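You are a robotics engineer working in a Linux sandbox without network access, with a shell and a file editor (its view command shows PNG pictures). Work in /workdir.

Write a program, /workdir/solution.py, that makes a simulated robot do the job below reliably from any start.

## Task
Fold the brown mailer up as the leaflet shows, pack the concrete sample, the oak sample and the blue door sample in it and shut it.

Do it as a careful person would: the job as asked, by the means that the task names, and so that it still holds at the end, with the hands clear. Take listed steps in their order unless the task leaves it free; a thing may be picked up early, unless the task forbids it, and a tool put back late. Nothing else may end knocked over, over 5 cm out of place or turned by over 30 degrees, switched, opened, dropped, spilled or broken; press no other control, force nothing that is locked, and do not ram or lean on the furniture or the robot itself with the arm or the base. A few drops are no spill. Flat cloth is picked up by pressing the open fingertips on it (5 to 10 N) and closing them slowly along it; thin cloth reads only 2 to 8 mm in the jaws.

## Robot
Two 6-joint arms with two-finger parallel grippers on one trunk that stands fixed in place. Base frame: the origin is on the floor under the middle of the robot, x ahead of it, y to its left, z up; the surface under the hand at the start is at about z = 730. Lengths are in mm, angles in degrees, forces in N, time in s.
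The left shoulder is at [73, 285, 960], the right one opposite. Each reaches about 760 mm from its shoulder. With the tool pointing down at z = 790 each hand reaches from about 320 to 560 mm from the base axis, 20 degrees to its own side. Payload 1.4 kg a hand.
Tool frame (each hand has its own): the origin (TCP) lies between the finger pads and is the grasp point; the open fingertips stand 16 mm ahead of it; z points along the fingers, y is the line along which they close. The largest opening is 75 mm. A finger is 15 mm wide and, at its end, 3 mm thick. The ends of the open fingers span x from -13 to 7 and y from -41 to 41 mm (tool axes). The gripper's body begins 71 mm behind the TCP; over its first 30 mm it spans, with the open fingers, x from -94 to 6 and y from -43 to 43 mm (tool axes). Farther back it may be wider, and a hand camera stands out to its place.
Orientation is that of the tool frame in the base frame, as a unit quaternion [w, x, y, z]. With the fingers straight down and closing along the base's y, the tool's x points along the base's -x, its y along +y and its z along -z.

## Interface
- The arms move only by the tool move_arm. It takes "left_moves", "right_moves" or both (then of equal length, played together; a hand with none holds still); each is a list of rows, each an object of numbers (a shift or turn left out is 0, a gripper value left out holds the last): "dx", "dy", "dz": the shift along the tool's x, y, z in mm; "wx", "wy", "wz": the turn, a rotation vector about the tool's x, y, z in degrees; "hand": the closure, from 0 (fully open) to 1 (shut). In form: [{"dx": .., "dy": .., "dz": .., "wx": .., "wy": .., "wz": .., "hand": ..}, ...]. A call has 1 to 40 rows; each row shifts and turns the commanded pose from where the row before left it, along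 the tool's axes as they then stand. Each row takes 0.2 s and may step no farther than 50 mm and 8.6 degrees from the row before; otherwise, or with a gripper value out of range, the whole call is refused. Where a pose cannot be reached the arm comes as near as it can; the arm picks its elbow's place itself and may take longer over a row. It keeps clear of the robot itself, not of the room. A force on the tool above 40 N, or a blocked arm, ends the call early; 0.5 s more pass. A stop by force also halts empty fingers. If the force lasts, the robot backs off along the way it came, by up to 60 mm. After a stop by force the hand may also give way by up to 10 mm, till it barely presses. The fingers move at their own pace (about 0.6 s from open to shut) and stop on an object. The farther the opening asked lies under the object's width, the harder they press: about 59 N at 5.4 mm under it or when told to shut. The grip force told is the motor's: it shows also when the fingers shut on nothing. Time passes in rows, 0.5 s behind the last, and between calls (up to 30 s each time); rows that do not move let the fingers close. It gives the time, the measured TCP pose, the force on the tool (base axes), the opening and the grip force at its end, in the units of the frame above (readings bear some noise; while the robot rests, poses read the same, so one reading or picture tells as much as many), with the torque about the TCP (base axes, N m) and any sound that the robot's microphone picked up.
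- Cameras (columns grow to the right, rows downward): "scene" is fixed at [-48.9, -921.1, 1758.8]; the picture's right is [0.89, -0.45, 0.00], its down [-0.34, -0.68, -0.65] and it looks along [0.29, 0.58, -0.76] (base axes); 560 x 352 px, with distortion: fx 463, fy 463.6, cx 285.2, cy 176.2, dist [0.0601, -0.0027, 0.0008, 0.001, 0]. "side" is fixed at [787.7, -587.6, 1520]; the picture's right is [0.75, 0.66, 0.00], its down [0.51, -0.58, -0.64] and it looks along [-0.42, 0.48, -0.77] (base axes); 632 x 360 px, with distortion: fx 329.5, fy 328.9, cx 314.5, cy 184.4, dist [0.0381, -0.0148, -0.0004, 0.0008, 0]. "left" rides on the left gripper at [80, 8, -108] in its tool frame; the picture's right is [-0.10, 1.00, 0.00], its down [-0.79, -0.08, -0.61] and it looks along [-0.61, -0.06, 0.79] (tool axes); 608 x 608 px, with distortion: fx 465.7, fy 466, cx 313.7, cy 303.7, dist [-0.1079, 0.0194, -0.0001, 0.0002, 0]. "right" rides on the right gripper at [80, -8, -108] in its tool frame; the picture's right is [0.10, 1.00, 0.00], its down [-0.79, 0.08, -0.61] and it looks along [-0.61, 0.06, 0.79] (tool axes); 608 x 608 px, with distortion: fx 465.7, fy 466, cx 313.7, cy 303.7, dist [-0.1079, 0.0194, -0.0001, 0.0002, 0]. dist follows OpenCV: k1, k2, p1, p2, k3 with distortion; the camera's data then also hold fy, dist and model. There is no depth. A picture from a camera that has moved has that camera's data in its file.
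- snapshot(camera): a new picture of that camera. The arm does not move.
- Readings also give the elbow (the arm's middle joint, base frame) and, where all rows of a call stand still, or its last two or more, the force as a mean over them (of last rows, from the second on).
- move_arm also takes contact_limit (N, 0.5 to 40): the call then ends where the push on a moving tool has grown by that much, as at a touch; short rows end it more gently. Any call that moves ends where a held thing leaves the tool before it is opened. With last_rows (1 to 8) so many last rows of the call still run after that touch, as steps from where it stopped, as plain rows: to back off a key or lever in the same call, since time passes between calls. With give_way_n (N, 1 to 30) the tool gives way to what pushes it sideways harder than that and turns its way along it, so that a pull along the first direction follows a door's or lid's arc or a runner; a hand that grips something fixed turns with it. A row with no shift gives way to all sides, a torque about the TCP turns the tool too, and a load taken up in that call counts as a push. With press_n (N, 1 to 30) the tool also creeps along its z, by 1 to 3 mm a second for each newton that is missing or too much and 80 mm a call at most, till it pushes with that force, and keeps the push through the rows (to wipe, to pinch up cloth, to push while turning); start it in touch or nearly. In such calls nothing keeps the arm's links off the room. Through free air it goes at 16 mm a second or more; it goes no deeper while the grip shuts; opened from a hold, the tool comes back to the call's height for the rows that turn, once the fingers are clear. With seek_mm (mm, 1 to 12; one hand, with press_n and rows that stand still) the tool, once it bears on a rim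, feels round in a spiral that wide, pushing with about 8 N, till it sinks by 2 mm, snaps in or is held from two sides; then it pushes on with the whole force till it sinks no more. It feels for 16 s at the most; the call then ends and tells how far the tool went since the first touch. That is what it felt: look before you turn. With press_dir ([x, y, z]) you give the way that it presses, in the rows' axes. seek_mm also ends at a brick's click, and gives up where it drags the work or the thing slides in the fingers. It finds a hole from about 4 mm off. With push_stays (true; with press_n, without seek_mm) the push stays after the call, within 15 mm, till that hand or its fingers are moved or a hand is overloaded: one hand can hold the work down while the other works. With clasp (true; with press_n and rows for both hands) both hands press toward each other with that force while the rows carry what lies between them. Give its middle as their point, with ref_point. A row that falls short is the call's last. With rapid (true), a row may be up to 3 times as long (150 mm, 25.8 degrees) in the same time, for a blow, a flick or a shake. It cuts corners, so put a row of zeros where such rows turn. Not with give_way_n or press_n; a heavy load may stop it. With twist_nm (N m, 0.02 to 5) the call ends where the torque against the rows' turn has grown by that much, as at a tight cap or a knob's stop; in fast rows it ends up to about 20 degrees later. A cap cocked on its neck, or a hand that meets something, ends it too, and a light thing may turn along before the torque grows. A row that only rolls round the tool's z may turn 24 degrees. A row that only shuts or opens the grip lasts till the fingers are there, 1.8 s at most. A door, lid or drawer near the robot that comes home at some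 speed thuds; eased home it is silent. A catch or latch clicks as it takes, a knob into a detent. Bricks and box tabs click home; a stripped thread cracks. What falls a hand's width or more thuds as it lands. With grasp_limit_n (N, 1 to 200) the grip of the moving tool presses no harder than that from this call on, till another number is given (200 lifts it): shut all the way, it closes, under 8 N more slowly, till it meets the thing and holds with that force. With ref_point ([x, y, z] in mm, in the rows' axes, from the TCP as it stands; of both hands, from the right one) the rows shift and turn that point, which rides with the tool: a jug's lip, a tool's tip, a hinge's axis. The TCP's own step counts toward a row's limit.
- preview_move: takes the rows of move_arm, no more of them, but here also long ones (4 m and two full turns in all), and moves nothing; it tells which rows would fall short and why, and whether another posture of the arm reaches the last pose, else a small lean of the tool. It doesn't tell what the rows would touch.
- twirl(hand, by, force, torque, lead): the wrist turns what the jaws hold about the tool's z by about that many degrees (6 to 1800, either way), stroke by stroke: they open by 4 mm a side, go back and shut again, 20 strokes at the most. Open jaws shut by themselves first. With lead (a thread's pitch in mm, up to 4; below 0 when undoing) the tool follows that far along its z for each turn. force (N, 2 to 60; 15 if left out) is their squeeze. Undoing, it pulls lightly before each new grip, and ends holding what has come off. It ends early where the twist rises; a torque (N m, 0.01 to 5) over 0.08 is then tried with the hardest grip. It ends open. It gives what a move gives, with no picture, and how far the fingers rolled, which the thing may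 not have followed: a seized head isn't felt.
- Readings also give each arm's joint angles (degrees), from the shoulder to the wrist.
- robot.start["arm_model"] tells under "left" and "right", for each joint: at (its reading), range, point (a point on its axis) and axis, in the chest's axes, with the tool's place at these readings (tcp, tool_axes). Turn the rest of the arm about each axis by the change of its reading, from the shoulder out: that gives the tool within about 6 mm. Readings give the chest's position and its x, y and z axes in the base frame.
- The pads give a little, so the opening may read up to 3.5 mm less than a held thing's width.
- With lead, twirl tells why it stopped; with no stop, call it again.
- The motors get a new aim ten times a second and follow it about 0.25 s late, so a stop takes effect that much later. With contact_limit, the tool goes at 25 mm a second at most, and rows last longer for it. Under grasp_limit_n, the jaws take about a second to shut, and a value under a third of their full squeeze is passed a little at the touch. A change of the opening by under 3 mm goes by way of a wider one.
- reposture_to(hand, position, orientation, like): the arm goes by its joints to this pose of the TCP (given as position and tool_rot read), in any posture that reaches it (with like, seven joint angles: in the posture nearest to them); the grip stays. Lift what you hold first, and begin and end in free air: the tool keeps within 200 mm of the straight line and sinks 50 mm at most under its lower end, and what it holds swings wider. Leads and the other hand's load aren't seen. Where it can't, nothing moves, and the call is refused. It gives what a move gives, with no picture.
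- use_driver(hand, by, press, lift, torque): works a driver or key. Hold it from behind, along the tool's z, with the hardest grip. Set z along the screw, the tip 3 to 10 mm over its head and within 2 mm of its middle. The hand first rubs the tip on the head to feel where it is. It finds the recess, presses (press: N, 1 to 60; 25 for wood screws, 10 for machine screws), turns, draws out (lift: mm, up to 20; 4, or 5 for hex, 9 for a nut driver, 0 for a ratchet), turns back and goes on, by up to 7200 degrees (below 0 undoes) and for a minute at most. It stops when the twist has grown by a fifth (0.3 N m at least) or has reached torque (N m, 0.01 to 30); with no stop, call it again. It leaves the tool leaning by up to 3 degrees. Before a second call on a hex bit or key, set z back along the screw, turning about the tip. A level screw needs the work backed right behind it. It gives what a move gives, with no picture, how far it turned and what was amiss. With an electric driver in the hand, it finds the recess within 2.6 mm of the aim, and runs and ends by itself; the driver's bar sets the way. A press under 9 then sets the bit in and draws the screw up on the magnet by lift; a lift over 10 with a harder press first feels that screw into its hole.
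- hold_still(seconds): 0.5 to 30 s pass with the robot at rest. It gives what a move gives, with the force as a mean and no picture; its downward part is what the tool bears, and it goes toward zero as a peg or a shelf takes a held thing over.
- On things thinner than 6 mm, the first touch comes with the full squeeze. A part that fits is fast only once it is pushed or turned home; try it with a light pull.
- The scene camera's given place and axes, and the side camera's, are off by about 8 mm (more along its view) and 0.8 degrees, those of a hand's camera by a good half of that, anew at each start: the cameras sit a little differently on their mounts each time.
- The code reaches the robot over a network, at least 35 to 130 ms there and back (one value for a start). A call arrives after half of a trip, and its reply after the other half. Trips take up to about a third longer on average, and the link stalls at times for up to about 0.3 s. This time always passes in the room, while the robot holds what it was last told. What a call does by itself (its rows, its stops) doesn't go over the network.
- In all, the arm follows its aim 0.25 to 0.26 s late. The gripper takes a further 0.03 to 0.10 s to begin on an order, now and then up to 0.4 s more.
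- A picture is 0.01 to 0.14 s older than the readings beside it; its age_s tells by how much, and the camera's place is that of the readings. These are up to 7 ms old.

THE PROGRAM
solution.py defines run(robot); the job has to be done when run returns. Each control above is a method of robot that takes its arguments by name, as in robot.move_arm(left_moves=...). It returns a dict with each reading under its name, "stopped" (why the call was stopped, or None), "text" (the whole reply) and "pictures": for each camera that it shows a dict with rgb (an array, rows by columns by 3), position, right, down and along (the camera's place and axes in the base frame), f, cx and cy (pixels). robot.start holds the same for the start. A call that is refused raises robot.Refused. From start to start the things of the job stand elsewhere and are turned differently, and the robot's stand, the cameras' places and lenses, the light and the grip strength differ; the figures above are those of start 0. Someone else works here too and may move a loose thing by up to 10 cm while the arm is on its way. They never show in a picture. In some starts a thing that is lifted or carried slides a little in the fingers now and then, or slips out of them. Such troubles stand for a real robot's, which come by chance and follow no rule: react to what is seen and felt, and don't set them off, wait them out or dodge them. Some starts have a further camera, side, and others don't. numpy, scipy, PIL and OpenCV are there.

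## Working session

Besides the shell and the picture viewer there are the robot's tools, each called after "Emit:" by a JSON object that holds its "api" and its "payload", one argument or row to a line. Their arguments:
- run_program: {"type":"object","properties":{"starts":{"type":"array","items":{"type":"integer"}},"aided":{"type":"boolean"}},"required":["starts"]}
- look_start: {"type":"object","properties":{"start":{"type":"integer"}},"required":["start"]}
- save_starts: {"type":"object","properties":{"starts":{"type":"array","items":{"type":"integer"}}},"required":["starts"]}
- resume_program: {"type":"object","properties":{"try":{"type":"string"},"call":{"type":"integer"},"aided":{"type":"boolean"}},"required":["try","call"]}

Start 0 reads:
time: 0.0
left_position: [274.2, -0.1, 943.0]
left_tool_rot: [0.002, 0.001, 1.0, 0.0]
left_contact_force: [0.3, -0.2, 0.7]
left_ft_torque: [0.02, 0.01, -0.04]
left_grip_width: 74.8
left_grasp_force: 0.1
left_joint angles: [49.4, 27.7, 0.0, 78.4, 73.7, 90.2, 49.3]
left_elbow: [153.9, 191.6, 1196.0]
right_position: [286.8, -270.0, 1013.2]
right_tool_rot: [-0.002, -0.001, 1.0, 0.002]
right_contact_force: [0.0, 0.6, -0.5]
right_ft_torque: [0.04, 0.0, -0.02]
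right_grip_width: 75.2
right_grasp_force: 0.0
right_joint angles: [6.2, 0.7, 0.0, 96.4, 83.2, 89.8, 6.1]
right_elbow: [83.3, -297.2, 1227.4]
chest position: [0.0, -0.0, 960.0]
chest axes: [[1.0, 0.0, 0.0], [0.0, 1.0, 0.0], [0.0, 0.0, 1.0]]
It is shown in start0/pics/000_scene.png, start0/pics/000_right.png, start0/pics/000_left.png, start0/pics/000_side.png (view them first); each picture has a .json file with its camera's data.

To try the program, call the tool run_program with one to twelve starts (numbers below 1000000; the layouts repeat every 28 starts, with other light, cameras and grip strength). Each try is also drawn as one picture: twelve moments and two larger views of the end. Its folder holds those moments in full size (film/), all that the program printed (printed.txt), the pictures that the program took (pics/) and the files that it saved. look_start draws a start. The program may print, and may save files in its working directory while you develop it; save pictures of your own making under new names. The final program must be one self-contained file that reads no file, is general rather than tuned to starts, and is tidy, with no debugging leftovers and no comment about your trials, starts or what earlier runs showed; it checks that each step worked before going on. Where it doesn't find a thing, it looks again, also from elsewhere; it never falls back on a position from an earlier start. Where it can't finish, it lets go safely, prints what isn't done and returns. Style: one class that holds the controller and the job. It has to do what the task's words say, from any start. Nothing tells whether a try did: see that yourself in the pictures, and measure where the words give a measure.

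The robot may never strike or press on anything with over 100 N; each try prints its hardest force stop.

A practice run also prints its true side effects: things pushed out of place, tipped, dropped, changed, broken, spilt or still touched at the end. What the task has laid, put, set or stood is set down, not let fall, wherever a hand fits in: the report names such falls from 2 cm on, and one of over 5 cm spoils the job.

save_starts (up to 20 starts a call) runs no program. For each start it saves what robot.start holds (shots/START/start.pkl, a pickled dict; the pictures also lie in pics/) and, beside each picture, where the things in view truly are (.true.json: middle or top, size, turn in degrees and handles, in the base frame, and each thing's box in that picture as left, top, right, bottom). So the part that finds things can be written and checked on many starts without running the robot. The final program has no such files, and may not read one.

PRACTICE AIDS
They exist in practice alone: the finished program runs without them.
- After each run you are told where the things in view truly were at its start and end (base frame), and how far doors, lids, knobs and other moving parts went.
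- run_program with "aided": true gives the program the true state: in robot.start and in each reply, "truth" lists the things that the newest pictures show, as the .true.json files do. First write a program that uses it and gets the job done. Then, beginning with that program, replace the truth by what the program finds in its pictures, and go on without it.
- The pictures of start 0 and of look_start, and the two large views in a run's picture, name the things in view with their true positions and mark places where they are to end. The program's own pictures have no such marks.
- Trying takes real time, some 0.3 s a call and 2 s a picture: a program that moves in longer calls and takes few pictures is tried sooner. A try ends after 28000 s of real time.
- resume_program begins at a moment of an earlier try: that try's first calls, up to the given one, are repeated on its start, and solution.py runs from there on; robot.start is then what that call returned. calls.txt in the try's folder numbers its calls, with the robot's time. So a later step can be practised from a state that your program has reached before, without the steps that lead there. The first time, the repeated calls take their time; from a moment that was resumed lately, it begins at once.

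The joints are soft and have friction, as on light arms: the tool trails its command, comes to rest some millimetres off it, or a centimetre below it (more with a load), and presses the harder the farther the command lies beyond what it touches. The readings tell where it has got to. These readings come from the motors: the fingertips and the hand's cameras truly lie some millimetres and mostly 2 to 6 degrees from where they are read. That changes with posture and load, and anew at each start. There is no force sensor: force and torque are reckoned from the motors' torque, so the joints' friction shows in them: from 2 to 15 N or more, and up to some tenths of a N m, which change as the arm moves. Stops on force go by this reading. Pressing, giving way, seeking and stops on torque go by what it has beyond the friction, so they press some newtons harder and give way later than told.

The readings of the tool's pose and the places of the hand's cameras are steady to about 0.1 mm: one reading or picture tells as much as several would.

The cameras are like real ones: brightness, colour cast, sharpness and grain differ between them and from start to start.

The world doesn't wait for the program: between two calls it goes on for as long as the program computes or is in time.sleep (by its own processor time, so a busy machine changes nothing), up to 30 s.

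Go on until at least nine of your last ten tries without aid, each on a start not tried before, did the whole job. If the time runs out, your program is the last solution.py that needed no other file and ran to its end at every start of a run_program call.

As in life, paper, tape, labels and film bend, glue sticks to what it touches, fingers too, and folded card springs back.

```bash
cd /workdir; ls -laR . | head -60; nproc; free -g; python3 -V
```

```text
.:
total 16
drwxr-xr-x  4 agent agent 4096 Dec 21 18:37 .
drwxr-xr-x 22 root  root  4096 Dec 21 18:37 ..
drwxr-xr-x  2 agent agent 4096 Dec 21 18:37 pics
drwxr-xr-x  3 agent agent 4096 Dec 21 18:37 start0

./pics:
total 8
drwxr-xr-x 2 agent agent 4096 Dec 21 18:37 .
drwxr-xr-x 4 agent agent 4096 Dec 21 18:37 ..

./start0:
total 12
drwxr-xr-x 3 agent agent 4096 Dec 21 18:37 .
drwxr-xr-x 4 agent agent 4096 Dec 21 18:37 ..
drwxr-xr-x 2 agent agent 4096 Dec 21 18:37 pics

./start0/pics:
total 1508
drwxr-xr-x 2 agent agent   4096 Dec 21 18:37 .
drwxr-xr-x 3 agent agent   4096 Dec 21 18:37 ..
-rw-r--r-- 1 agent agent    274 Jan  1  1970 000_left.json
-rw-r--r-- 1 agent agent 414509 Jan  1  1970 000_left.png
-rw-r--r-- 1 agent agent    276 Jan  1  1970 000_right.json
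-rw-r--r-- 1 agent agent 424107 Jan  1  1970 000_right.png
-rw-r--r-- 1 agent agent    274 Jan  1  1970 000_scene.json
-rw-r--r-- 1 agent agent 312313 Jan  1  1970 000_scene.png
-rw-r--r-- 1 agent agent    274 Jan  1  1970 000_side.json
-rw-r--r-- 1 agent agent 357401 Jan  1  1970 000_side.png
2
               total        used        free      shared  buff/cache   available
Mem:               3           0           3           0           0           3
Swap:              0           0           0
Python 3.13.15
```

View /workdir/start0/pics/000_scene.png

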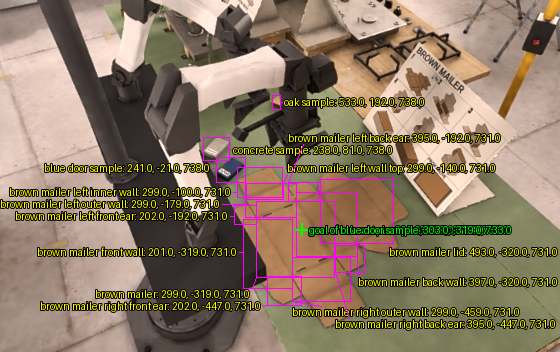

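View /workdir/start0/pics/000_right.png

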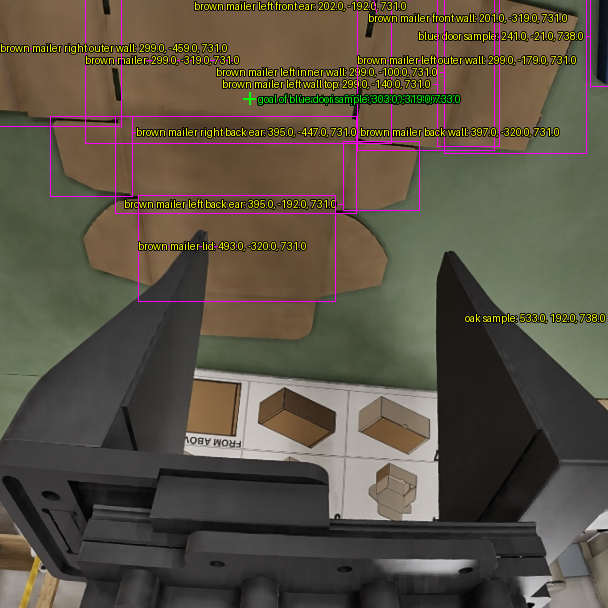

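View /workdir/start0/pics/000_left.png

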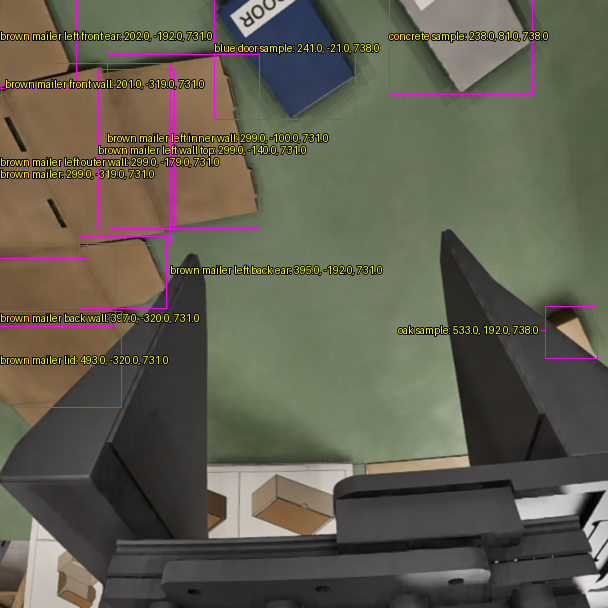

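View /workdir/start0/pics/000_side.png

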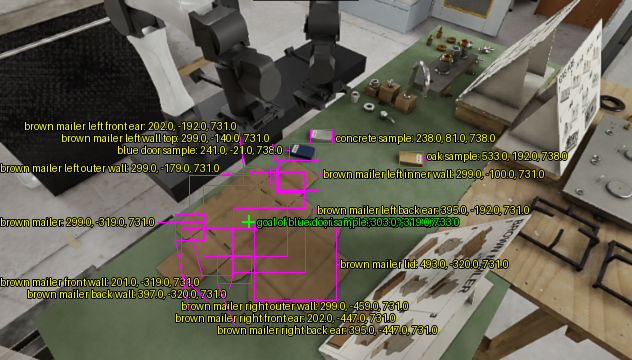

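Emit:
{"api": "save_starts", "payload": {
  "starts": [0,1,2,3,4,5,6,7,8,9,10,11,12,13,14,15,16,17,18,19]
}}

```text
shots/0: start.pkl, pics/000_scene.true.json, pics/000_right.true.json, pics/000_left.true.json, pics/000_side.true.json
shots/1: start.pkl, pics/000_scene.true.json, pics/000_right.true.json, pics/000_left.true.json, pics/000_side.true.json
shots/2: start.pkl, pics/000_scene.true.json, pics/000_right.true.json, pics/000_left.true.json, pics/000_side.true.json
shots/3: start.pkl, pics/000_scene.true.json, pics/000_right.true.json, pics/000_left.true.json, pics/000_side.true.json
shots/4: start.pkl, pics/000_scene.true.json, pics/000_right.true.json, pics/000_left.true.json, pics/000_side.true.json
shots/5: start.pkl, pics/000_scene.true.json, pics/000_right.true.json, pics/000_left.true.json, pics/000_side.true.json
shots/6: start.pkl, pics/000_scene.true.json, pics/000_right.true.json, pics/000_left.true.json, pics/000_side.true.json
shots/7: start.pkl, pics/000_scene.true.json, pics/000_right.true.json, pics/000_left.true.json, pics/000_side.true.json
shots/8: start.pkl, pics/000_scene.true.json, pics/000_right.true.json, pics/000_left.true.json, pics/000_side.true.json
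shots/9: start.pkl, pics/000_scene.true.json, pics/000_right.true.json, pics/000_left.true.json, pics/000_side.true.json
shots/10: start.pkl, pics/000_scene.true.json, pics/000_right.true.json, pics/000_left.true.json, pics/000_side.true.json
shots/11: start.pkl, pics/000_scene.true.json, pics/000_right.true.json, pics/000_left.true.json, pics/000_side.true.json
shots/12: start.pkl, pics/000_scene.true.json, pics/000_right.true.json, pics/000_left.true.json, pics/000_side.true.json
shots/13: start.pkl, pics/000_scene.true.json, pics/000_right.true.json, pics/000_left.true.json, pics/000_side.true.json
shots/14: start.pkl, pics/000_scene.true.json, pics/000_right.true.json, pics/000_left.true.json, pics/000_side.true.json
shots/15: start.pkl, pics/000_scene.true.json, pics/000_right.true.json, pics/000_left.true.json, pics/000_side.true.json
shots/16: start.pkl, pics/000_scene.true.json, pics/000_right.true.json, pics/000_left.true.json, pics/000_side.true.json
shots/17: start.pkl, pics/000_scene.true.json, pics/000_right.true.json, pics/000_left.true.json, pics/000_side.true.json
shots/18: start.pkl, pics/000_scene.true.json, pics/000_right.true.json, pics/000_left.true.json, pics/000_side.true.json
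shots/19: start.pkl, pics/000_scene.true.json, pics/000_right.true.json, pics/000_left.true.json, pics/000_side.true.json
```

```bash
cd /workdir; cat start0/pics/*.json; pip list 2>/dev/null
```

```text
{"position": [194.1, 7.5, 1050.1], "right": [0.0999, 0.995, -0.0006], "down": [0.7847, -0.0785, 0.6148], "along": [0.6117, -0.0619, -0.7887], "f": 465.7, "cx": 313.7, "cy": 303.7, "fy": 466.0, "dist": [-0.1079, 0.0194, -0.0001, 0.0002, 0], "model": "radial", "age_s": 0.114}{"position": [207.7, -278.0, 1121.2], "right": [-0.0991, 0.9951, 0.0032], "down": [0.7907, 0.0768, 0.6075], "along": [0.6042, 0.0627, -0.7943], "f": 465.7, "cx": 313.7, "cy": 303.7, "fy": 466.0, "dist": [-0.1079, 0.0194, -0.0001, 0.0002, 0], "model": "radial", "age_s": 0.087}{"position": [-48.9, -921.1, 1758.8], "right": [0.8923, -0.4515, 0.0], "down": [-0.3424, -0.6767, -0.6518], "along": [0.2943, 0.5816, -0.7584], "f": 463.0, "cx": 285.2, "cy": 176.2, "fy": 463.6, "dist": [0.0601, -0.0027, 0.0008, 0.001, 0], "model": "radial", "age_s": 0.104}{"position": [787.7, -587.6, 1520.0], "right": [0.7514, 0.6599, 0.0], "down": [0.5061, -0.5763, -0.6417], "along": [-0.4234, 0.4821, -0.767], "f": 329.5, "cx": 314.5, "cy": 184.4, "fy": 328.9, "dist": [0.0381, -0.0148, -0.0004, 0.0008, 0], "model": "radial", "age_s": 0.113}
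```

```bash
cd /workdir; ls shots/0 shots/0/pics; python3 -c "
import json
print(json.dumps(json.load(open('shots/0/pics/000_scene.true.json'))))
print(json.dumps(json.load(open('shots/0/pics/000_side.true.json'))))
import pickle
d=pickle.load(open('shots/0/start.pkl','rb'))
for k,v in d.items():
    if k=='pictures':
        for c,p in v.items(): print(c,{a:(b if a!='rgb' else b.shape) for a,b in p.items()})
    else: print(k,repr(v))
"; python3 -c "import numpy,scipy,cv2,PIL;print(numpy.__version__,scipy.__version__,cv2.__version__,PIL.__version__)"; python3 -c "import matplotlib"; python3 -c "import mujoco"; which gcc
```

```text
shots/0:
pics
start.pkl

shots/0/pics:
000_left.json
000_left.png
000_left.true.json
000_right.json
000_right.png
000_right.true.json
000_scene.json
000_scene.png
000_scene.true.json
000_side.json
000_side.png
000_side.true.json
{"time_s": 0.0, "things": [{"name": "brown mailer", "centre": [299.0, -319.0, 731.0], "size": [206.0, 123.0, 3.0], "yaw": -90.0, "tilt": 0, "foot_top_z": [730.0, 733.0], "box": [256, 201, 334, 277]}, {"name": "concrete sample", "centre": [238.0, 81.0, 738.0], "size": [48.0, 75.0, 16.0], "yaw": -58.0, "tilt": 0, "foot_top_z": [730.0, 746.0], "box": [203, 137, 229, 160]}, {"name": "brown mailer inside", "top": [303.0, -319.0, 733.0], "size": [162.0, 96.0], "yaw": -90.0}, {"name": "oak sample", "centre": [533.0, 192.0, 738.0], "size": [48.0, 75.0, 16.0], "yaw": 119.0, "tilt": 0, "foot_top_z": [730.0, 746.0], "box": [272, 95, 280, 109]}, {"name": "blue door sample", "centre": [241.0, -21.0, 738.0], "size": [48.0, 75.0, 16.0], "yaw": -65.0, "tilt": 0, "foot_top_z": [730.0, 746.0], "box": [216, 157, 245, 182]}, {"name": "brown mailer left inner wall", "centre": [299.0, -100.0, 731.0], "handles": [[299.0, -72.0, 731.0]], "moves":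 "turns", "axis": [1.0, 0.0, 0.0], "pivot": [299.0, -136.0, 731.0], "now": 0.0, "shut_open": [90.0, 0.0], "box": [237, 167, 282, 197]}, {"name": "brown mailer left wall top", "centre": [299.0, -140.0, 731.0], "moves": "turns", "axis": [1.0, 0.0, 0.0], "pivot": [299.0, -143.0, 731.0], "now": 0.0, "shut_open": [90.0, 0.0], "box": [246, 183, 283, 199]}, {"name": "brown mailer left outer wall", "centre": [299.0, -179.0, 731.0], "moves": "turns", "axis": [1.0, 0.0, 0.0], "pivot": [299.0, -216.0, 731.0], "now": 0.0, "shut_open": [90.0, 0.0], "box": [245, 183, 296, 217]}, {"name": "brown mailer left front ear", "centre": [202.0, -192.0, 731.0], "handles": [[206.0, -170.0, 731.0]], "moves": "turns", "axis": [1.0, 0.0, 0.0], "pivot": [200.0, -220.0, 731.0], "now": -0.0, "shut_open": [90.0, 0.0], "box": [234, 205, 256, 224]}, {"name": "brown mailer front wall", "centre": [201.0, -319.0, 731.0], "moves": "turns", "axis": [0.0, 1.0, 0.0], "pivot": [237.0, -319.0, 731.0], "now": 0.0, "shut_open": [90.0, 0.0], "box": [243, 219, 292, 288]}, {"name": "brown mailer left back ear", "centre": [395.0, -192.0, 731.0], "handles": [[391.0, -170.0, 731.0]], "moves": "turns", "axis": [1.0, 0.0, 0.0], "pivot": [397.0, -220.0, 731.0], "now": 0.0, "shut_open": [90.0, 0.0], "box": [288, 182, 318, 201]}, {"name": "brown mailer back wall", "centre": [397.0, -320.0, 731.0], "moves": "turns", "axis": [0.0, -1.0, 0.0], "pivot": [360.0, -319.0, 731.0], "now": -0.0, "shut_open": [90.0, 0.0], "box": [296, 192, 357, 256]}, {"name": "brown mailer right outer wall", "centre": [299.0, -459.0, 731.0], "moves": "turns", "axis": [-1.0, 0.0, 0.0], "pivot": [299.0, -423.0, 731.0], "now": 0.0, "shut_open": [90.0, 0.0], "box": [292, 257, 350, 301]}, {"name": "brown mailer right front ear", "centre": [202.0, -447.0, 731.0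], "handles": [[206.0, -469.0, 731.0]], "moves": "turns", "axis": [-1.0, 0.0, 0.0], "pivot": [200.0, -419.0, 731.0], "now": -0.0, "shut_open": [90.0, 0.0], "box": [267, 276, 301, 305]}, {"name": "brown mailer right back ear", "centre": [395.0, -447.0, 731.0], "handles": [[391.0, -469.0, 731.0]], "moves": "turns", "axis": [-1.0, 0.0, 0.0], "pivot": [397.0, -419.0, 731.0], "now": 0.0, "shut_open": [90.0, 0.0], "box": [335, 245, 364, 272]}, {"name": "brown mailer lid", "centre": [493.0, -320.0, 731.0], "moves": "turns", "axis": [0.0, -1.0, 0.0], "pivot": [433.0, -320.0, 731.0], "now": -0.0, "shut_open": [90.0, 0.0], "box": [320, 179, 393, 243]}]}
{"time_s": 0.0, "things": [{"name": "brown mailer", "centre": [299.0, -319.0, 731.0], "size": [206.0, 123.0, 3.0], "yaw": -90.0, "tilt": 0, "foot_top_z": [730.0, 733.0], "box": [203, 185, 287, 256]}, {"name": "concrete sample", "centre": [238.0, 81.0, 738.0], "size": [48.0, 75.0, 16.0], "yaw": -58.0, "tilt": 0, "foot_top_z": [730.0, 746.0], "box": [310, 129, 332, 143]}, {"name": "brown mailer inside", "top": [303.0, -319.0, 733.0], "size": [162.0, 96.0], "yaw": -90.0}, {"name": "oak sample", "centre": [533.0, 192.0, 738.0], "size": [48.0, 75.0, 16.0], "yaw": 119.0, "tilt": 0, "foot_top_z": [730.0, 746.0], "box": [399, 151, 423, 167]}, {"name": "blue door sample", "centre": [241.0, -21.0, 738.0], "size": [48.0, 75.0, 16.0], "yaw": -65.0, "tilt": 0, "foot_top_z": [730.0, 746.0], "box": [289, 143, 315, 160]}, {"name": "brown mailer left inner wall", "centre": [299.0, -100.0, 731.0], "handles": [[299.0, -72.0, 731.0]], "moves": "turns", "axis": [1.0, 0.0, 0.0], "pivot": [299.0, -136.0, 731.0], "now": 0.0, "shut_open": [90.0, 0.0], "box": [278, 160, 319, 190]}, {"name": "brown mailer left wall top", "centre": [299.0, -140.0, 731.0], "moves":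 "turns", "axis": [1.0, 0.0, 0.0], "pivot": [299.0, -143.0, 731.0], "now": 0.0, "shut_open": [90.0, 0.0], "box": [276, 171, 305, 192]}, {"name": "brown mailer left outer wall", "centre": [299.0, -179.0, 731.0], "moves": "turns", "axis": [1.0, 0.0, 0.0], "pivot": [299.0, -216.0, 731.0], "now": 0.0, "shut_open": [90.0, 0.0], "box": [259, 172, 304, 207]}, {"name": "brown mailer left front ear", "centre": [202.0, -192.0, 731.0], "handles": [[206.0, -170.0, 731.0]], "moves": "turns", "axis": [1.0, 0.0, 0.0], "pivot": [200.0, -220.0, 731.0], "now": -0.0, "shut_open": [90.0, 0.0], "box": [243, 167, 270, 185]}, {"name": "brown mailer front wall", "centre": [201.0, -319.0, 731.0], "moves": "turns", "axis": [0.0, 1.0, 0.0], "pivot": [237.0, -319.0, 731.0], "now": 0.0, "shut_open": [90.0, 0.0], "box": [189, 175, 257, 228]}, {"name": "brown mailer left back ear", "centre": [395.0, -192.0, 731.0], "handles": [[391.0, -170.0, 731.0]], "moves": "turns", "axis": [1.0, 0.0, 0.0], "pivot": [397.0, -220.0, 731.0], "now": 0.0, "shut_open": [90.0, 0.0], "box": [287, 197, 313, 221]}, {"name": "brown mailer back wall", "centre": [397.0, -320.0, 731.0], "moves": "turns", "axis": [0.0, -1.0, 0.0], "pivot": [360.0, -319.0, 731.0], "now": -0.0, "shut_open": [90.0, 0.0], "box": [233, 208, 305, 272]}, {"name": "brown mailer right outer wall", "centre": [299.0, -459.0, 731.0], "moves": "turns", "axis": [-1.0, 0.0, 0.0], "pivot": [299.0, -423.0, 731.0], "now": 0.0, "shut_open": [90.0, 0.0], "box": [181, 228, 232, 275]}, {"name": "brown mailer right front ear", "centre": [202.0, -447.0, 731.0], "handles": [[206.0, -469.0, 731.0]], "moves": "turns", "axis": [-1.0, 0.0, 0.0], "pivot": [200.0, -419.0, 731.0], "now": -0.0, "shut_open": [90.0, 0.0], "box": [175, 214, 204, 240]}, {"name": "brown mailer right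 back ear", "centre": [395.0, -447.0, 731.0], "handles": [[391.0, -469.0, 731.0]], "moves": "turns", "axis": [-1.0, 0.0, 0.0], "pivot": [397.0, -419.0, 731.0], "now": 0.0, "shut_open": [90.0, 0.0], "box": [217, 255, 251, 283]}, {"name": "brown mailer lid", "centre": [493.0, -320.0, 731.0], "moves": "turns", "axis": [0.0, -1.0, 0.0], "pivot": [433.0, -320.0, 731.0], "now": -0.0, "shut_open": [90.0, 0.0], "box": [254, 223, 336, 300]}]}
stopped None
text 'time: 0.0\nleft_position: [274.2, -0.1, 943.0]\nleft_tool_rot: [0.002, 0.001, 1.0, 0.0]\nleft_contact_force: [0.3, -0.2, 0.7]\nleft_ft_torque: [0.02, 0.01, -0.04]\nleft_grip_width: 74.8\nleft_grasp_force: 0.1\nleft_joint angles: [49.4, 27.7, 0.0, 78.4, 73.7, 90.2, 49.3]\nleft_elbow: [153.9, 191.6, 1196.0]\nright_position: [286.8, -270.0, 1013.2]\nright_tool_rot: [-0.002, -0.001, 1.0, 0.002]\nright_contact_force: [0.0, 0.6, -0.5]\nright_ft_torque: [0.04, 0.0, -0.02]\nright_grip_width: 75.2\nright_grasp_force: 0.0\nright_joint angles: [6.2, 0.7, 0.0, 96.4, 83.2, 89.8, 6.1]\nright_elbow: [83.3, -297.2, 1227.4]\nchest position: [0.0, -0.0, 960.0]\nchest axes: [[1.0, 0.0, 0.0], [0.0, 1.0, 0.0], [0.0, 0.0, 1.0]]'
time 0.0
left_position [274.2, -0.1, 943.0]
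left_tool_rot [0.002, 0.001, 1.0, 0.0]
left_contact_force [0.3, -0.2, 0.7]
left_ft_torque [0.02, 0.01, -0.04]
left_grip_width 74.8
left_grasp_force 0.1
left_joint angles [49.4, 27.7, 0.0, 78.4, 73.7, 90.2, 49.3]
left_elbow [153.9, 191.6, 1196.0]
right_position [286.8, -270.0, 1013.2]
right_tool_rot [-0.002, -0.001, 1.0, 0.002]
right_contact_force [0.0, 0.6, -0.5]
right_ft_torque [0.04, 0.0, -0.02]
right_grip_width 75.2
right_grasp_force 0.0
right_joint angles [6.2, 0.7, 0.0, 96.4, 83.2, 89.8, 6.1]
right_elbow [83.3, -297.2, 1227.4]
chest position [0.0, -0.0, 960.0]
chest axes [[1.0, 0.0, 0.0], [0.0, 1.0, 0.0], [0.0, 0.0, 1.0]]
scene {'position': array([ -48.9, -921.1, 1758.8]), 'right': array([ 0.8923, -0.4515,  0.    ]), 'down': array([-0.3424, -0.6767, -0.6518]), 'along': array([ 0.2943,  0.5816, -0.7584]), 'f': 463.0, 'cx': 285.2, 'cy': 176.2, 'fy': 463.6, 'dist': array([ 0.0601, -0.0027,  0.0008,  0.001 ,  0.    ]), 'model': 'radial', 'age_s': 0.104, 'rgb': (352, 560, 3)}
right {'position': array([ 207.7, -278. , 1121.2]), 'right': array([-0.0991,  0.9951,  0.0032]), 'down': array([0.7907, 0.0768, 0.6075]), 'along': array([ 0.6042,  0.0627, -0.7943]), 'f': 465.7, 'cx': 313.7, 'cy': 303.7, 'fy': 466.0, 'dist': array([-1.079e-01,  1.940e-02, -1.000e-04,  2.000e-04,  0.000e+00]), 'model': 'radial', 'age_s': 0.087, 'rgb': (608, 608, 3)}
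left {'position': array([ 194.1,    7.5, 1050.1]), 'right': array([ 9.99e-02,  9.95e-01, -6.00e-04]), 'down': array([ 0.7847, -0.0785,  0.6148]), 'along': array([ 0.6117, -0.0619, -0.7887]), 'f': 465.7, 'cx': 313.7, 'cy': 303.7, 'fy': 466.0, 'dist': array([-1.079e-01,  1.940e-02, -1.000e-04,  2.000e-04,  0.000e+00]), 'model': 'radial', 'age_s': 0.114, 'rgb': (608, 608, 3)}
side {'position': array([ 787.7, -587.6, 1520. ]), 'right': array([0.7514, 0.6599, 0.    ]), 'down': array([ 0.5061, -0.5763, -0.6417]), 'along': array([-0.4234,  0.4821, -0.767 ]), 'f': 329.5, 'cx': 314.5, 'cy': 184.4, 'fy': 328.9, 'dist': array([ 0.0381, -0.0148, -0.0004,  0.0008,  0.    ]), 'model': 'radial', 'age_s': 0.113, 'rgb': (360, 632, 3)}
arm_model {'left': {'at': [49.4, 27.75, 0.0, 78.37, 73.71, 90.17, 49.26], 'range': [[-148.0, 173.0], [-88.0, 118.0], [0.0, 0.0], [2.0, 175.0], [-88.0, 88.0], [2.0, 178.0], [-118.0, 118.0]], 'point': [[60.0, 300.0, -40.9], [73.0, 284.8, 0.0], [73.0, 284.8, 0.0], [153.0, 191.5, 233.6], [317.0, 0.1, 223.3], [342.9, -30.0, 149.4], [317.3, 0.0, 114.0]], 'axis': [[0.0, 0.0, -1.0], [0.7593, 0.6508, 0.0], [0.0, 0.0, 0.0], [0.7593, 0.6508, 0.0], [0.7593, 0.6508, 0.0], [0.6508, -0.7593, 0.003], [-0.0042, 0.0003, 1.0]], 'slides': [False, False, False, False, False, False, False], 'tcp': [273.9, 0.0, -17.2], 'tool_axes': [[-1.0, 0.0025, -0.0042], [0.0025, 1.0, -0.0003], [0.0042, -0.0003, -1.0]]}, 'right': {'at': [6.18, 0.69, 0.0, 96.38, 83.23, 89.79, 6.1], 'range': [[-148.0, 173.0], [-88.0, 118.0], [0.0, 0.0], [2.0, 175.0], [-88.0, 88.0], [2.0, 178.0], [-118.0, 118.0]], 'point': [[60.0, -300.0, -40.9], [79.9, -297.8, 0.0], [79.9, -297.8, 0.0], [83.1, -297.5, 264.0], [332.1, -270.5, 293.4], [371.0, -266.3, 219.2], [331.5, -270.4, 184.1]], 'axis': [[0.0, 0.0, 1.0], [-0.1077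, 0.9942, 0.0], [0.0, 0.0, 0.0], [-0.1077, 0.9942, 0.0], [-0.1077, 0.9942, 0.0], [-0.9942, -0.1077, 0.0053], [-0.0057, 0.0031, -1.0]], 'slides': [False, False, False, False, False, False, False], 'tcp': [286.8, -270.1, 53.3], 'tool_axes': [[-1.0, -0.0015, 0.0057], [-0.0015, 1.0, 0.0031], [-0.0057, 0.0031, -1.0]]}}
2.3.5 1.16.1 4.12.0 12.3.0Traceback (most recent call last):
  File "<string>", line 1, in <module>
    import matplotlib
ModuleNotFoundError: No module named 'matplotlib'
which: no gcc in (/usr/local/sbin:/usr/local/bin:/usr/sbin:/usr/bin:/sbin:/bin)
```

Emit:
{"api": "save_starts", "payload": {
  "starts": [20,21,22,23,24,25,26,27]
}}

```text
shots/20: start.pkl, pics/000_scene.true.json, pics/000_right.true.json, pics/000_left.true.json, pics/000_side.true.json
shots/21: start.pkl, pics/000_scene.true.json, pics/000_right.true.json, pics/000_left.true.json, pics/000_side.true.json
shots/22: start.pkl, pics/000_scene.true.json, pics/000_right.true.json, pics/000_left.true.json, pics/000_side.true.json
shots/23: start.pkl, pics/000_scene.true.json, pics/000_right.true.json, pics/000_left.true.json, pics/000_side.true.json
shots/24: start.pkl, pics/000_scene.true.json, pics/000_right.true.json, pics/000_left.true.json, pics/000_side.true.json
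shots/25: start.pkl, pics/000_scene.true.json, pics/000_right.true.json, pics/000_left.true.json, pics/000_side.true.json
shots/26: start.pkl, pics/000_scene.true.json, pics/000_right.true.json, pics/000_left.true.json, pics/000_side.true.json
shots/27: start.pkl, pics/000_scene.true.json, pics/000_right.true.json, pics/000_left.true.json, pics/000_side.true.json
```

```bash
cd /workdir; cat > t1.py <<'E'
import json,pickle,glob,numpy as np
from PIL import Image
for s in range(28):
    d=pickle.load(open(f'shots/{s}/start.pkl','rb'))
    T={}
    for f in glob.glob(f'shots/{s}/pics/*.true.json'):
        for t in json.load(open(f))['things']: T[t['name']]=t
    m=T['brown mailer']
    print(s,list(d['pictures']),m['centre'],m['size'],m['yaw'],T['brown mailer inside']['size'],d['left_position'],d['right_position'],d['chest position'])
    print('     ',[(n,t['centre'],t['size'],t['yaw']) for n,t in T.items() if 'mailer' not in n])
ims=[]
for s in range(28):
    d=pickle.load(open(f'shots/{s}/start.pkl','rb'))
    ims.append(Image.fromarray(d['pictures']['scene']['rgb']))
print([i.size for i in ims])
for k in range(3):
    W=Image.new('RGB',(3*600,4*400))
    for i,im in enumerate(ims[k*12:k*12+12]): W.paste(im,((i%3)*600,(i//3)*400))
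    W.save(f'/tmp/m{k}.png')
d=pickle.load(open(f'shots/0/start.pkl','rb'))
im=Image.fromarray(d['pictures']['scene']['rgb']); im.resize((im.width*3,im.height*3),Image.LANCZOS).save('/tmp/s0.png')
E
python3 t1.py
```

```text
0 ['scene', 'right', 'left', 'side'] [299.0, -319.0, 731.0] [206.0, 123.0, 3.0] -90.0 [162.0, 96.0] [274.2, -0.1, 943.0] [286.8, -270.0, 1013.2] [0.0, -0.0, 960.0]
      [('concrete sample', [238.0, 81.0, 738.0], [48.0, 75.0, 16.0], -58.0), ('oak sample', [533.0, 192.0, 738.0], [48.0, 75.0, 16.0], 119.0), ('blue door sample', [241.0, -21.0, 738.0], [48.0, 75.0, 16.0], -65.0)]
1 ['scene', 'right', 'left', 'side'] [300.0, -241.0, 731.0] [206.0, 123.0, 3.0] -83.0 [162.0, 96.0] [325.7, 75.9, 942.9] [307.9, -246.3, 994.2] [-0.0, 0.1, 960.1]
      [('concrete sample', [301.0, 103.0, 738.0], [48.0, 75.0, 16.0], 117.0), ('oak sample', [421.0, 29.0, 738.0], [48.0, 75.0, 16.0], 101.0), ('blue door sample', [414.0, 224.0, 738.0], [48.0, 75.0, 16.0], 171.0)]
2 ['scene', 'right', 'left', 'side'] [371.0, -163.0, 731.0] [206.0, 123.0, 3.0] -134.0 [162.0, 96.0] [310.9, 121.1, 969.5] [318.8, -101.5, 943.1] [0.1, 0.1, 959.8]
      [('concrete sample', [338.0, 134.0, 738.0], [48.0, 75.0, 16.0], -70.0), ('oak sample', [457.0, 250.0, 738.0], [48.0, 75.0, 16.0], 119.0), ('blue door sample', [453.0, 146.0, 738.0], [48.0, 75.0, 16.0], -57.0)]
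3 ['scene', 'right', 'left', 'side'] [388.0, -143.0, 731.0] [206.0, 123.0, 3.0] -88.0 [162.0, 96.0] [332.9, 211.5, 986.9] [313.8, -114.8, 962.3] [-0.1, -0.1, 959.9]
      [('concrete sample', [453.0, 296.0, 738.0], [48.0, 75.0, 16.0], 178.0), ('oak sample', [617.0, 293.0, 738.0], [48.0, 75.0, 16.0], -176.0), ('blue door sample', [530.0, 110.0, 738.0], [48.0, 75.0, 16.0], -57.0), ('spout bush', [350.0, 425.0, 747.0], [34.0, 34.0, 35.0], -90.0)]
4 ['scene', 'right', 'left', 'side'] [307.0, -159.0, 731.0] [206.0, 123.0, 3.0] -109.0 [162.0, 96.0] [307.1, 130.3, 1005.5] [315.8, -107.9, 981.2] [0.1, 0.0, 960.0]
      [('concrete sample', [397.0, 180.0, 738.0], [48.0, 75.0, 16.0], 155.0), ('oak sample', [273.0, 120.0, 738.0], [48.0, 75.0, 16.0], 178.0), ('blue door sample', [256.0, 253.0, 738.0], [48.0, 75.0, 16.0], -64.0)]
5 ['scene', 'right', 'left', 'side'] [262.0, -132.0, 731.0] [206.0, 123.0, 3.0] -101.0 [162.0, 96.0] [357.7, 166.8, 941.8] [315.3, -110.6, 942.0] [0.0, -0.1, 960.1]
      [('concrete sample', [279.0, 171.0, 738.0], [48.0, 75.0, 16.0], -28.0), ('oak sample', [193.0, 134.0, 738.0], [48.0, 75.0, 16.0], -168.0), ('blue door sample', [443.0, 108.0, 738.0], [48.0, 75.0, 16.0], -116.0)]
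6 ['scene', 'right', 'left', 'side'] [425.0, -40.0, 731.0] [206.0, 123.0, 3.0] -154.0 [162.0, 96.0] [340.1, 203.6, 942.7] [266.6, -58.1, 1004.7] [-0.0, -0.0, 960.1]
      [('concrete sample', [386.0, 170.0, 738.0], [48.0, 75.0, 16.0], -98.0), ('oak sample', [492.0, 190.0, 738.0], [48.0, 75.0, 16.0], -113.0), ('blue door sample', [433.0, 324.0, 738.0], [48.0, 75.0, 16.0], -47.0), ('soap nozzle', [411.0, 411.0, 742.0], [25.0, 68.0, 24.0], 80.0), ('spout trim ring', [320.0, 425.0, 736.0], [42.0, 42.0, 13.0], -90.0), ('spout bush', [250.0, 425.0, 747.0], [34.0, 34.0, 35.0], -90.0), ('swivel spout', [459.0, 487.0, 842.0], [25.0, 134.0, 216.0], 50.0)]
7 ['scene', 'right', 'left', 'side'] [437.0, -193.0, 731.0] [206.0, 123.0, 3.0] -83.0 [162.0, 96.0] [306.9, 133.3, 992.9] [365.9, -149.6, 941.6] [0.0, -0.1, 960.0]
      [('concrete sample', [428.0, 236.0, 738.0], [48.0, 75.0, 16.0], 26.0), ('oak sample', [634.0, 52.0, 738.0], [48.0, 75.0, 16.0], 16.0), ('blue door sample', [624.0, 214.0, 738.0], [48.0, 75.0, 16.0], -116.0)]
8 ['scene', 'right', 'left', 'side'] [473.0, -187.0, 731.0] [206.0, 123.0, 3.0] -122.0 [162.0, 96.0] [275.5, 439.6, 962.0] [293.0, -159.6, 1013.0] [-0.0, 0.2, 960.0]
      [('concrete sample', [351.0, 5.0, 738.0], [48.0, 75.0, 16.0], 77.0), ('oak sample', [605.0, 169.0, 738.0], [48.0, 75.0, 16.0], -105.0), ('blue door sample', [443.0, 97.0, 738.0], [48.0, 75.0, 16.0], 97.0), ('soap pump flange', [370.0, 425.0, 760.0], [40.0, 40.0, 44.0], -90.0), ('soap pump', [440.0, 425.0, 778.0], [25.0, 25.0, 79.0], -90.0), ('spout bush', [350.0, 325.0, 747.0], [34.0, 34.0, 35.0], -90.0), ('spout trim ring', [420.0, 325.0, 736.0], [42.0, 42.0, 13.0], -90.0), ('swivel spout', [559.0, 387.0, 842.0], [25.0, 134.0, 216.0], 50.0), ('soap nozzle', [511.0, 311.0, 742.0], [25.0, 68.0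, 24.0], 80.0)]
9 ['scene', 'right', 'left', 'side'] [453.0, -313.0, 731.0] [206.0, 123.0, 3.0] -128.0 [162.0, 96.0] [272.8, 24.3, 976.1] [292.9, -264.5, 1024.5] [-0.1, 0.0, 960.1]
      [('concrete sample', [411.0, 184.0, 738.0], [48.0, 75.0, 16.0], -113.0), ('oak sample', [325.0, 15.0, 738.0], [48.0, 75.0, 16.0], -16.0), ('blue door sample', [622.0, 63.0, 738.0], [48.0, 75.0, 16.0], -163.0), ('spout trim ring', [370.0, 325.0, 736.0], [42.0, 42.0, 13.0], -90.0), ('soap nozzle', [461.0, 311.0, 742.0], [25.0, 68.0, 24.0], 80.0)]
10 ['scene', 'right', 'left', 'side'] [410.0, -211.0, 731.0] [206.0, 123.0, 3.0] -44.0 [162.0, 96.0] [324.6, 80.6, 942.9] [387.7, -199.4, 943.0] [-0.0, 0.1, 960.0]
      [('concrete sample', [250.0, 109.0, 738.0], [48.0, 75.0, 16.0], -169.0), ('oak sample', [262.0, 218.0, 738.0], [48.0, 75.0, 16.0], 168.0), ('blue door sample', [432.0, 133.0, 738.0], [48.0, 75.0, 16.0], -149.0)]
11 ['scene', 'right', 'left', 'side'] [477.0, -145.0, 731.0] [206.0, 123.0, 3.0] -116.0 [162.0, 96.0] [253.1, 467.4, 1013.9] [313.4, -116.5, 943.1] [0.3, -0.2, 960.1]
      [('concrete sample', [398.0, 241.0, 738.0], [48.0, 75.0, 16.0], -155.0), ('oak sample', [566.0, 195.0, 738.0], [48.0, 75.0, 16.0], 126.0), ('blue door sample', [710.0, 123.0, 738.0], [48.0, 75.0, 16.0], -139.0), ('soap pump flange', [370.0, 425.0, 760.0], [40.0, 40.0, 44.0], -90.0), ('soap pump', [440.0, 425.0, 778.0], [25.0, 25.0, 79.0], -90.0), ('spout bush', [350.0, 325.0, 747.0], [34.0, 34.0, 35.0], -90.0), ('swivel spout', [559.0, 387.0, 842.0], [25.0, 134.0, 216.0], 50.0)]
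12 ['scene', 'right', 'left', 'side'] [335.0, -283.0, 731.0] [206.0, 123.0, 3.0] -57.0 [162.0, 96.0] [270.8, 38.7, 975.0] [323.9, -226.5, 942.7] [0.2, -0.1, 960.0]
      [('concrete sample', [533.0, 77.0, 738.0], [48.0, 75.0, 16.0], 79.0), ('oak sample', [390.0, 101.0, 738.0], [48.0, 75.0, 16.0], 144.0), ('blue door sample', [282.0, 113.0, 738.0], [48.0, 75.0, 16.0], 60.0)]
13 ['scene', 'right', 'left', 'side'] [429.0, -192.0, 731.0] [206.0, 123.0, 3.0] -70.0 [162.0, 96.0] [368.7, 144.1, 941.7] [304.0, -137.8, 1013.9] [-0.0, 0.1, 959.9]
      [('concrete sample', [605.0, 153.0, 738.0], [48.0, 75.0, 16.0], -66.0), ('oak sample', [341.0, 138.0, 738.0], [48.0, 75.0, 16.0], 105.0), ('blue door sample', [496.0, 288.0, 738.0], [48.0, 75.0, 16.0], 1.0), ('soap nozzle', [461.0, 361.0, 742.0], [25.0, 68.0, 24.0], 80.0), ('spout bush', [300.0, 375.0, 747.0], [34.0, 34.0, 35.0], -90.0), ('spout trim ring', [370.0, 375.0, 736.0], [42.0, 42.0, 13.0], -90.0), ('swivel spout', [509.0, 437.0, 842.0], [25.0, 134.0, 216.0], 50.0)]
14 ['scene', 'right', 'left', 'side'] [370.0, -131.0, 731.0] [206.0, 123.0, 3.0] -122.0 [162.0, 96.0] [290.4, 164.4, 1022.6] [263.3, -70.8, 1007.8] [0.0, 0.1, 960.0]
      [('concrete sample', [257.0, 238.0, 738.0], [48.0, 75.0, 16.0], -25.0), ('oak sample', [258.0, 79.0, 738.0], [48.0, 75.0, 16.0], 138.0), ('blue door sample', [491.0, 213.0, 738.0], [48.0, 75.0, 16.0], 165.0)]
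15 ['scene', 'right', 'left', 'side'] [473.0, -152.0, 731.0] [206.0, 123.0, 3.0] -127.0 [162.0, 96.0] [245.0, 479.9, 1026.1] [264.6, -71.1, 1006.2] [-0.0, 0.2, 959.9]
      [('concrete sample', [298.0, 233.0, 738.0], [48.0, 75.0, 16.0], 150.0), ('oak sample', [405.0, 235.0, 738.0], [48.0, 75.0, 16.0], 137.0), ('blue door sample', [513.0, 235.0, 738.0], [48.0, 75.0, 16.0], -104.0), ('soap pump flange', [320.0, 525.0, 760.0], [40.0, 40.0, 44.0], -90.0), ('soap pump', [390.0, 525.0, 778.0], [25.0, 25.0, 79.0], -90.0), ('spout bush', [300.0, 425.0, 747.0], [34.0, 34.0, 35.0], -90.0), ('swivel spout', [509.0, 487.0, 842.0], [25.0, 134.0, 216.0], 50.0), ('spout trim ring', [370.0, 425.0, 736.0], [42.0, 42.0, 13.0], -90.0), ('soap nozzle', [461.0, 411.0, 742.0], [25.0, 68.0, 24.0], 80.0)]
16 ['scene', 'right', 'left', 'side'] [417.0, -233.0, 731.0] [206.0, 123.0, 3.0] -141.0 [162.0, 96.0] [319.3, 96.2, 942.8] [314.1, -238.4, 992.9] [-0.2, 0.0, 960.0]
      [('concrete sample', [399.0, 152.0, 738.0], [48.0, 75.0, 16.0], -116.0), ('oak sample', [641.0, 55.0, 738.0], [48.0, 75.0, 16.0], -94.0), ('blue door sample', [319.0, -27.0, 738.0], [48.0, 75.0, 16.0], -175.0), ('soap nozzle', [411.0, 311.0, 742.0], [25.0, 68.0, 24.0], 80.0), ('spout bush', [250.0, 325.0, 747.0], [34.0, 34.0, 35.0], -90.0), ('spout trim ring', [320.0, 325.0, 736.0], [42.0, 42.0, 13.0], -90.0)]
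17 ['scene', 'right', 'left', 'side'] [497.0, -192.0, 731.0] [206.0, 123.0, 3.0] 170.0 [162.0, 96.0] [349.3, 496.1, 942.9] [295.3, -154.6, 1020.1] [0.1, -0.0, 959.9]
      [('concrete sample', [383.0, 34.0, 738.0], [48.0, 75.0, 16.0], -111.0), ('oak sample', [540.0, 173.0, 738.0], [48.0, 75.0, 16.0], -31.0), ('blue door sample', [514.0, 70.0, 738.0], [48.0, 75.0, 16.0], 167.0), ('soap pump', [390.0, 425.0, 778.0], [25.0, 25.0, 79.0], -90.0), ('swivel spout', [509.0, 387.0, 842.0], [25.0, 134.0, 216.0], 50.0), ('soap pump flange', [320.0, 425.0, 760.0], [40.0, 40.0, 44.0], -90.0), ('spout bush', [300.0, 325.0, 747.0], [34.0, 34.0, 35.0], -90.0), ('spout trim ring', [370.0, 325.0, 736.0], [42.0, 42.0, 13.0], -90.0), ('soap nozzle', [461.0, 311.0, 742.0], [25.0, 68.0, 24.0], 80.0)]
18 ['scene', 'right', 'left', 'side'] [408.0, -212.0, 731.0] [206.0, 123.0, 3.0] -116.0 [162.0, 96.0] [270.7, 446.9, 1016.1] [335.8, -207.6, 942.9] [0.2, -0.1, 960.0]
      [('concrete sample', [437.0, 198.0, 738.0], [48.0, 75.0, 16.0], -21.0), ('oak sample', [306.0, 191.0, 738.0], [48.0, 75.0, 16.0], -17.0), ('blue door sample', [614.0, 69.0, 738.0], [48.0, 75.0, 16.0], 63.0), ('soap pump flange', [320.0, 525.0, 760.0], [40.0, 40.0, 44.0], -90.0), ('spout bush', [300.0, 425.0, 747.0], [34.0, 34.0, 35.0], -90.0), ('soap pump', [390.0, 525.0, 778.0], [25.0, 25.0, 79.0], -90.0), ('swivel spout', [509.0, 487.0, 842.0], [25.0, 134.0, 216.0], 50.0)]
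19 ['scene', 'right', 'left', 'side'] [431.0, -119.0, 731.0] [206.0, 123.0, 3.0] -110.0 [162.0, 96.0] [280.5, 180.9, 1026.6] [267.6, -55.7, 973.5] [0.0, -0.1, 960.1]
      [('concrete sample', [376.0, 306.0, 738.0], [48.0, 75.0, 16.0], -140.0), ('oak sample', [504.0, 248.0, 738.0], [48.0, 75.0, 16.0], 136.0), ('blue door sample', [634.0, 187.0, 738.0], [48.0, 75.0, 16.0], 118.0), ('spout bush', [350.0, 425.0, 747.0], [34.0, 34.0, 35.0], -90.0)]
20 ['scene', 'right', 'left', 'side'] [250.0, -352.0, 731.0] [206.0, 123.0, 3.0] 139.0 [162.0, 96.0] [404.2, 370.1, 939.1] [365.0, -380.5, 942.9] [0.0, -0.1, 960.0]
      [('concrete sample', [272.0, 1.0, 738.0], [48.0, 75.0, 16.0], -116.0), ('oak sample', [385.0, -35.0, 738.0], [48.0, 75.0, 16.0], -144.0), ('blue door sample', [409.0, -147.0, 738.0], [48.0, 75.0, 16.0], 61.0), ('soap pump flange', [491.0, 180.0, 760.0], [40.0, 40.0, 44.0], -135.0), ('spout bush', [407.0, 124.0, 747.0], [34.0, 34.0, 35.0], -135.0), ('soap pump', [541.0, 131.0, 778.0], [25.0, 25.0, 79.0], -135.0)]
21 ['scene', 'right', 'left', 'side'] [475.0, -92.0, 731.0] [206.0, 123.0, 3.0] -134.0 [162.0, 96.0] [297.6, 557.1, 943.9] [328.1, -67.3, 942.9] [0.0, 0.0, 960.1]
      [('concrete sample', [354.0, 264.0, 738.0], [48.0, 75.0, 16.0], -168.0), ('oak sample', [621.0, 198.0, 738.0], [48.0, 75.0, 16.0], -32.0), ('blue door sample', [478.0, 176.0, 738.0], [48.0, 75.0, 16.0], -69.0), ('soap pump flange', [370.0, 525.0, 760.0], [40.0, 40.0, 44.0], -90.0), ('soap pump', [440.0, 525.0, 778.0], [25.0, 25.0, 79.0], -90.0), ('spout bush', [350.0, 425.0, 747.0], [34.0, 34.0, 35.0], -90.0), ('swivel spout', [559.0, 487.0, 842.0], [25.0, 134.0, 216.0], 50.0), ('spout trim ring', [420.0, 425.0, 736.0], [42.0, 42.0, 13.0], -90.0)]
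22 ['scene', 'right', 'left', 'side'] [412.0, -156.0, 731.0] [206.0, 123.0, 3.0] -141.0 [162.0, 96.0] [313.9, 112.7, 942.7] [366.7, -146.4, 943.0] [-0.1, 0.2, 960.0]
      [('concrete sample', [260.0, 51.0, 738.0], [48.0, 75.0, 16.0], -126.0), ('oak sample', [255.0, 200.0, 738.0], [48.0, 75.0, 16.0], -137.0), ('blue door sample', [487.0, 205.0, 738.0], [48.0, 75.0, 16.0], 34.0), ('soap nozzle', [361.0, 311.0, 742.0], [25.0, 68.0, 24.0], 80.0)]
23 ['scene', 'right', 'left', 'side'] [404.0, -186.0, 731.0] [206.0, 123.0, 3.0] -155.0 [162.0, 96.0] [259.0, 84.4, 991.5] [283.3, -176.3, 1025.7] [-0.1, -0.0, 959.8]
      [('concrete sample', [251.0, 102.0, 738.0], [48.0, 75.0, 16.0], -29.0), ('oak sample', [550.0, 175.0, 738.0], [48.0, 75.0, 16.0], -23.0), ('blue door sample', [396.0, 81.0, 738.0], [48.0, 75.0, 16.0], -168.0), ('spout bush', [250.0, 275.0, 747.0], [34.0, 34.0, 35.0], -90.0), ('spout trim ring', [320.0, 275.0, 736.0], [42.0, 42.0, 13.0], -90.0), ('soap nozzle', [411.0, 261.0, 742.0], [25.0, 68.0, 24.0], 80.0), ('swivel spout', [459.0, 337.0, 842.0], [25.0, 134.0, 216.0], 50.0)]
24 ['scene', 'right', 'left', 'side'] [351.0, -189.0, 731.0] [206.0, 123.0, 3.0] -125.0 [162.0, 96.0] [313.9, 112.8, 942.0] [316.0, -109.0, 942.1] [-0.2, -0.0, 959.9]
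      [('concrete sample', [359.0, 166.0, 738.0], [48.0, 75.0, 16.0], 85.0), ('oak sample', [511.0, 124.0, 738.0], [48.0, 75.0, 16.0], -42.0), ('blue door sample', [333.0, 278.0, 738.0], [48.0, 75.0, 16.0], -90.0)]
25 ['scene', 'right', 'left', 'side'] [409.0, -272.0, 731.0] [206.0, 123.0, 3.0] -156.0 [162.0, 96.0] [270.7, 44.5, 988.8] [385.4, -323.7, 942.7] [-0.0, -0.0, 959.9]
      [('concrete sample', [289.0, 223.0, 738.0], [48.0, 75.0, 16.0], 34.0), ('oak sample', [318.0, 38.0, 738.0], [48.0, 75.0, 16.0], -122.0), ('blue door sample', [454.0, 40.0, 738.0], [48.0, 75.0, 16.0], -79.0)]
26 ['scene', 'right', 'left', 'side'] [552.0, -143.0, 731.0] [206.0, 123.0, 3.0] 121.0 [162.0, 96.0] [300.2, 145.5, 993.4] [262.9, -77.2, 997.1] [0.0, -0.0, 960.0]
      [('concrete sample', [390.0, 152.0, 738.0], [48.0, 75.0, 16.0], 87.0), ('oak sample', [463.0, 336.0, 738.0], [48.0, 75.0, 16.0], 80.0), ('blue door sample', [572.0, 264.0, 738.0], [48.0, 75.0, 16.0], 74.0), ('spout bush', [350.0, 425.0, 747.0], [34.0, 34.0, 35.0], -90.0), ('spout trim ring', [420.0, 425.0, 736.0], [42.0, 42.0, 13.0], -90.0)]
27 ['scene', 'right', 'left', 'side'] [351.0, -55.0, 731.0] [206.0, 123.0, 3.0] -109.0 [162.0, 96.0] [365.2, 260.0, 970.0] [270.1, -40.4, 941.8] [-0.1, 0.0, 959.9]
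      [('concrete sample', [277.0, 188.0, 738.0], [48.0, 75.0, 16.0], 74.0), ('oak sample', [433.0, 278.0, 738.0], [48.0, 75.0, 16.0], 119.0), ('blue door sample', [617.0, 131.0, 738.0], [48.0, 75.0, 16.0], 152.0), ('swivel spout', [459.0, 437.0, 842.0], [25.0, 134.0, 216.0], 50.0), ('soap nozzle', [411.0, 361.0, 742.0], [25.0, 68.0, 24.0], 80.0), ('spout trim ring', [320.0, 375.0, 736.0], [42.0, 42.0, 13.0], -90.0), ('spout bush', [250.0, 375.0, 747.0], [34.0, 34.0, 35.0], -90.0)]
[(560, 352), (560, 352), (560, 352), (560, 352), (560, 352), (560, 352), (560, 352), (560, 352), (560, 352), (560, 352), (560, 352), (560, 352), (560, 352), (560, 352), (560, 352), (560, 352), (560, 352), (560, 352), (560, 352), (560, 352), (560, 352), (560, 352), (560, 352), (560, 352), (560, 352), (560, 352), (560, 352), (560, 352)]
```

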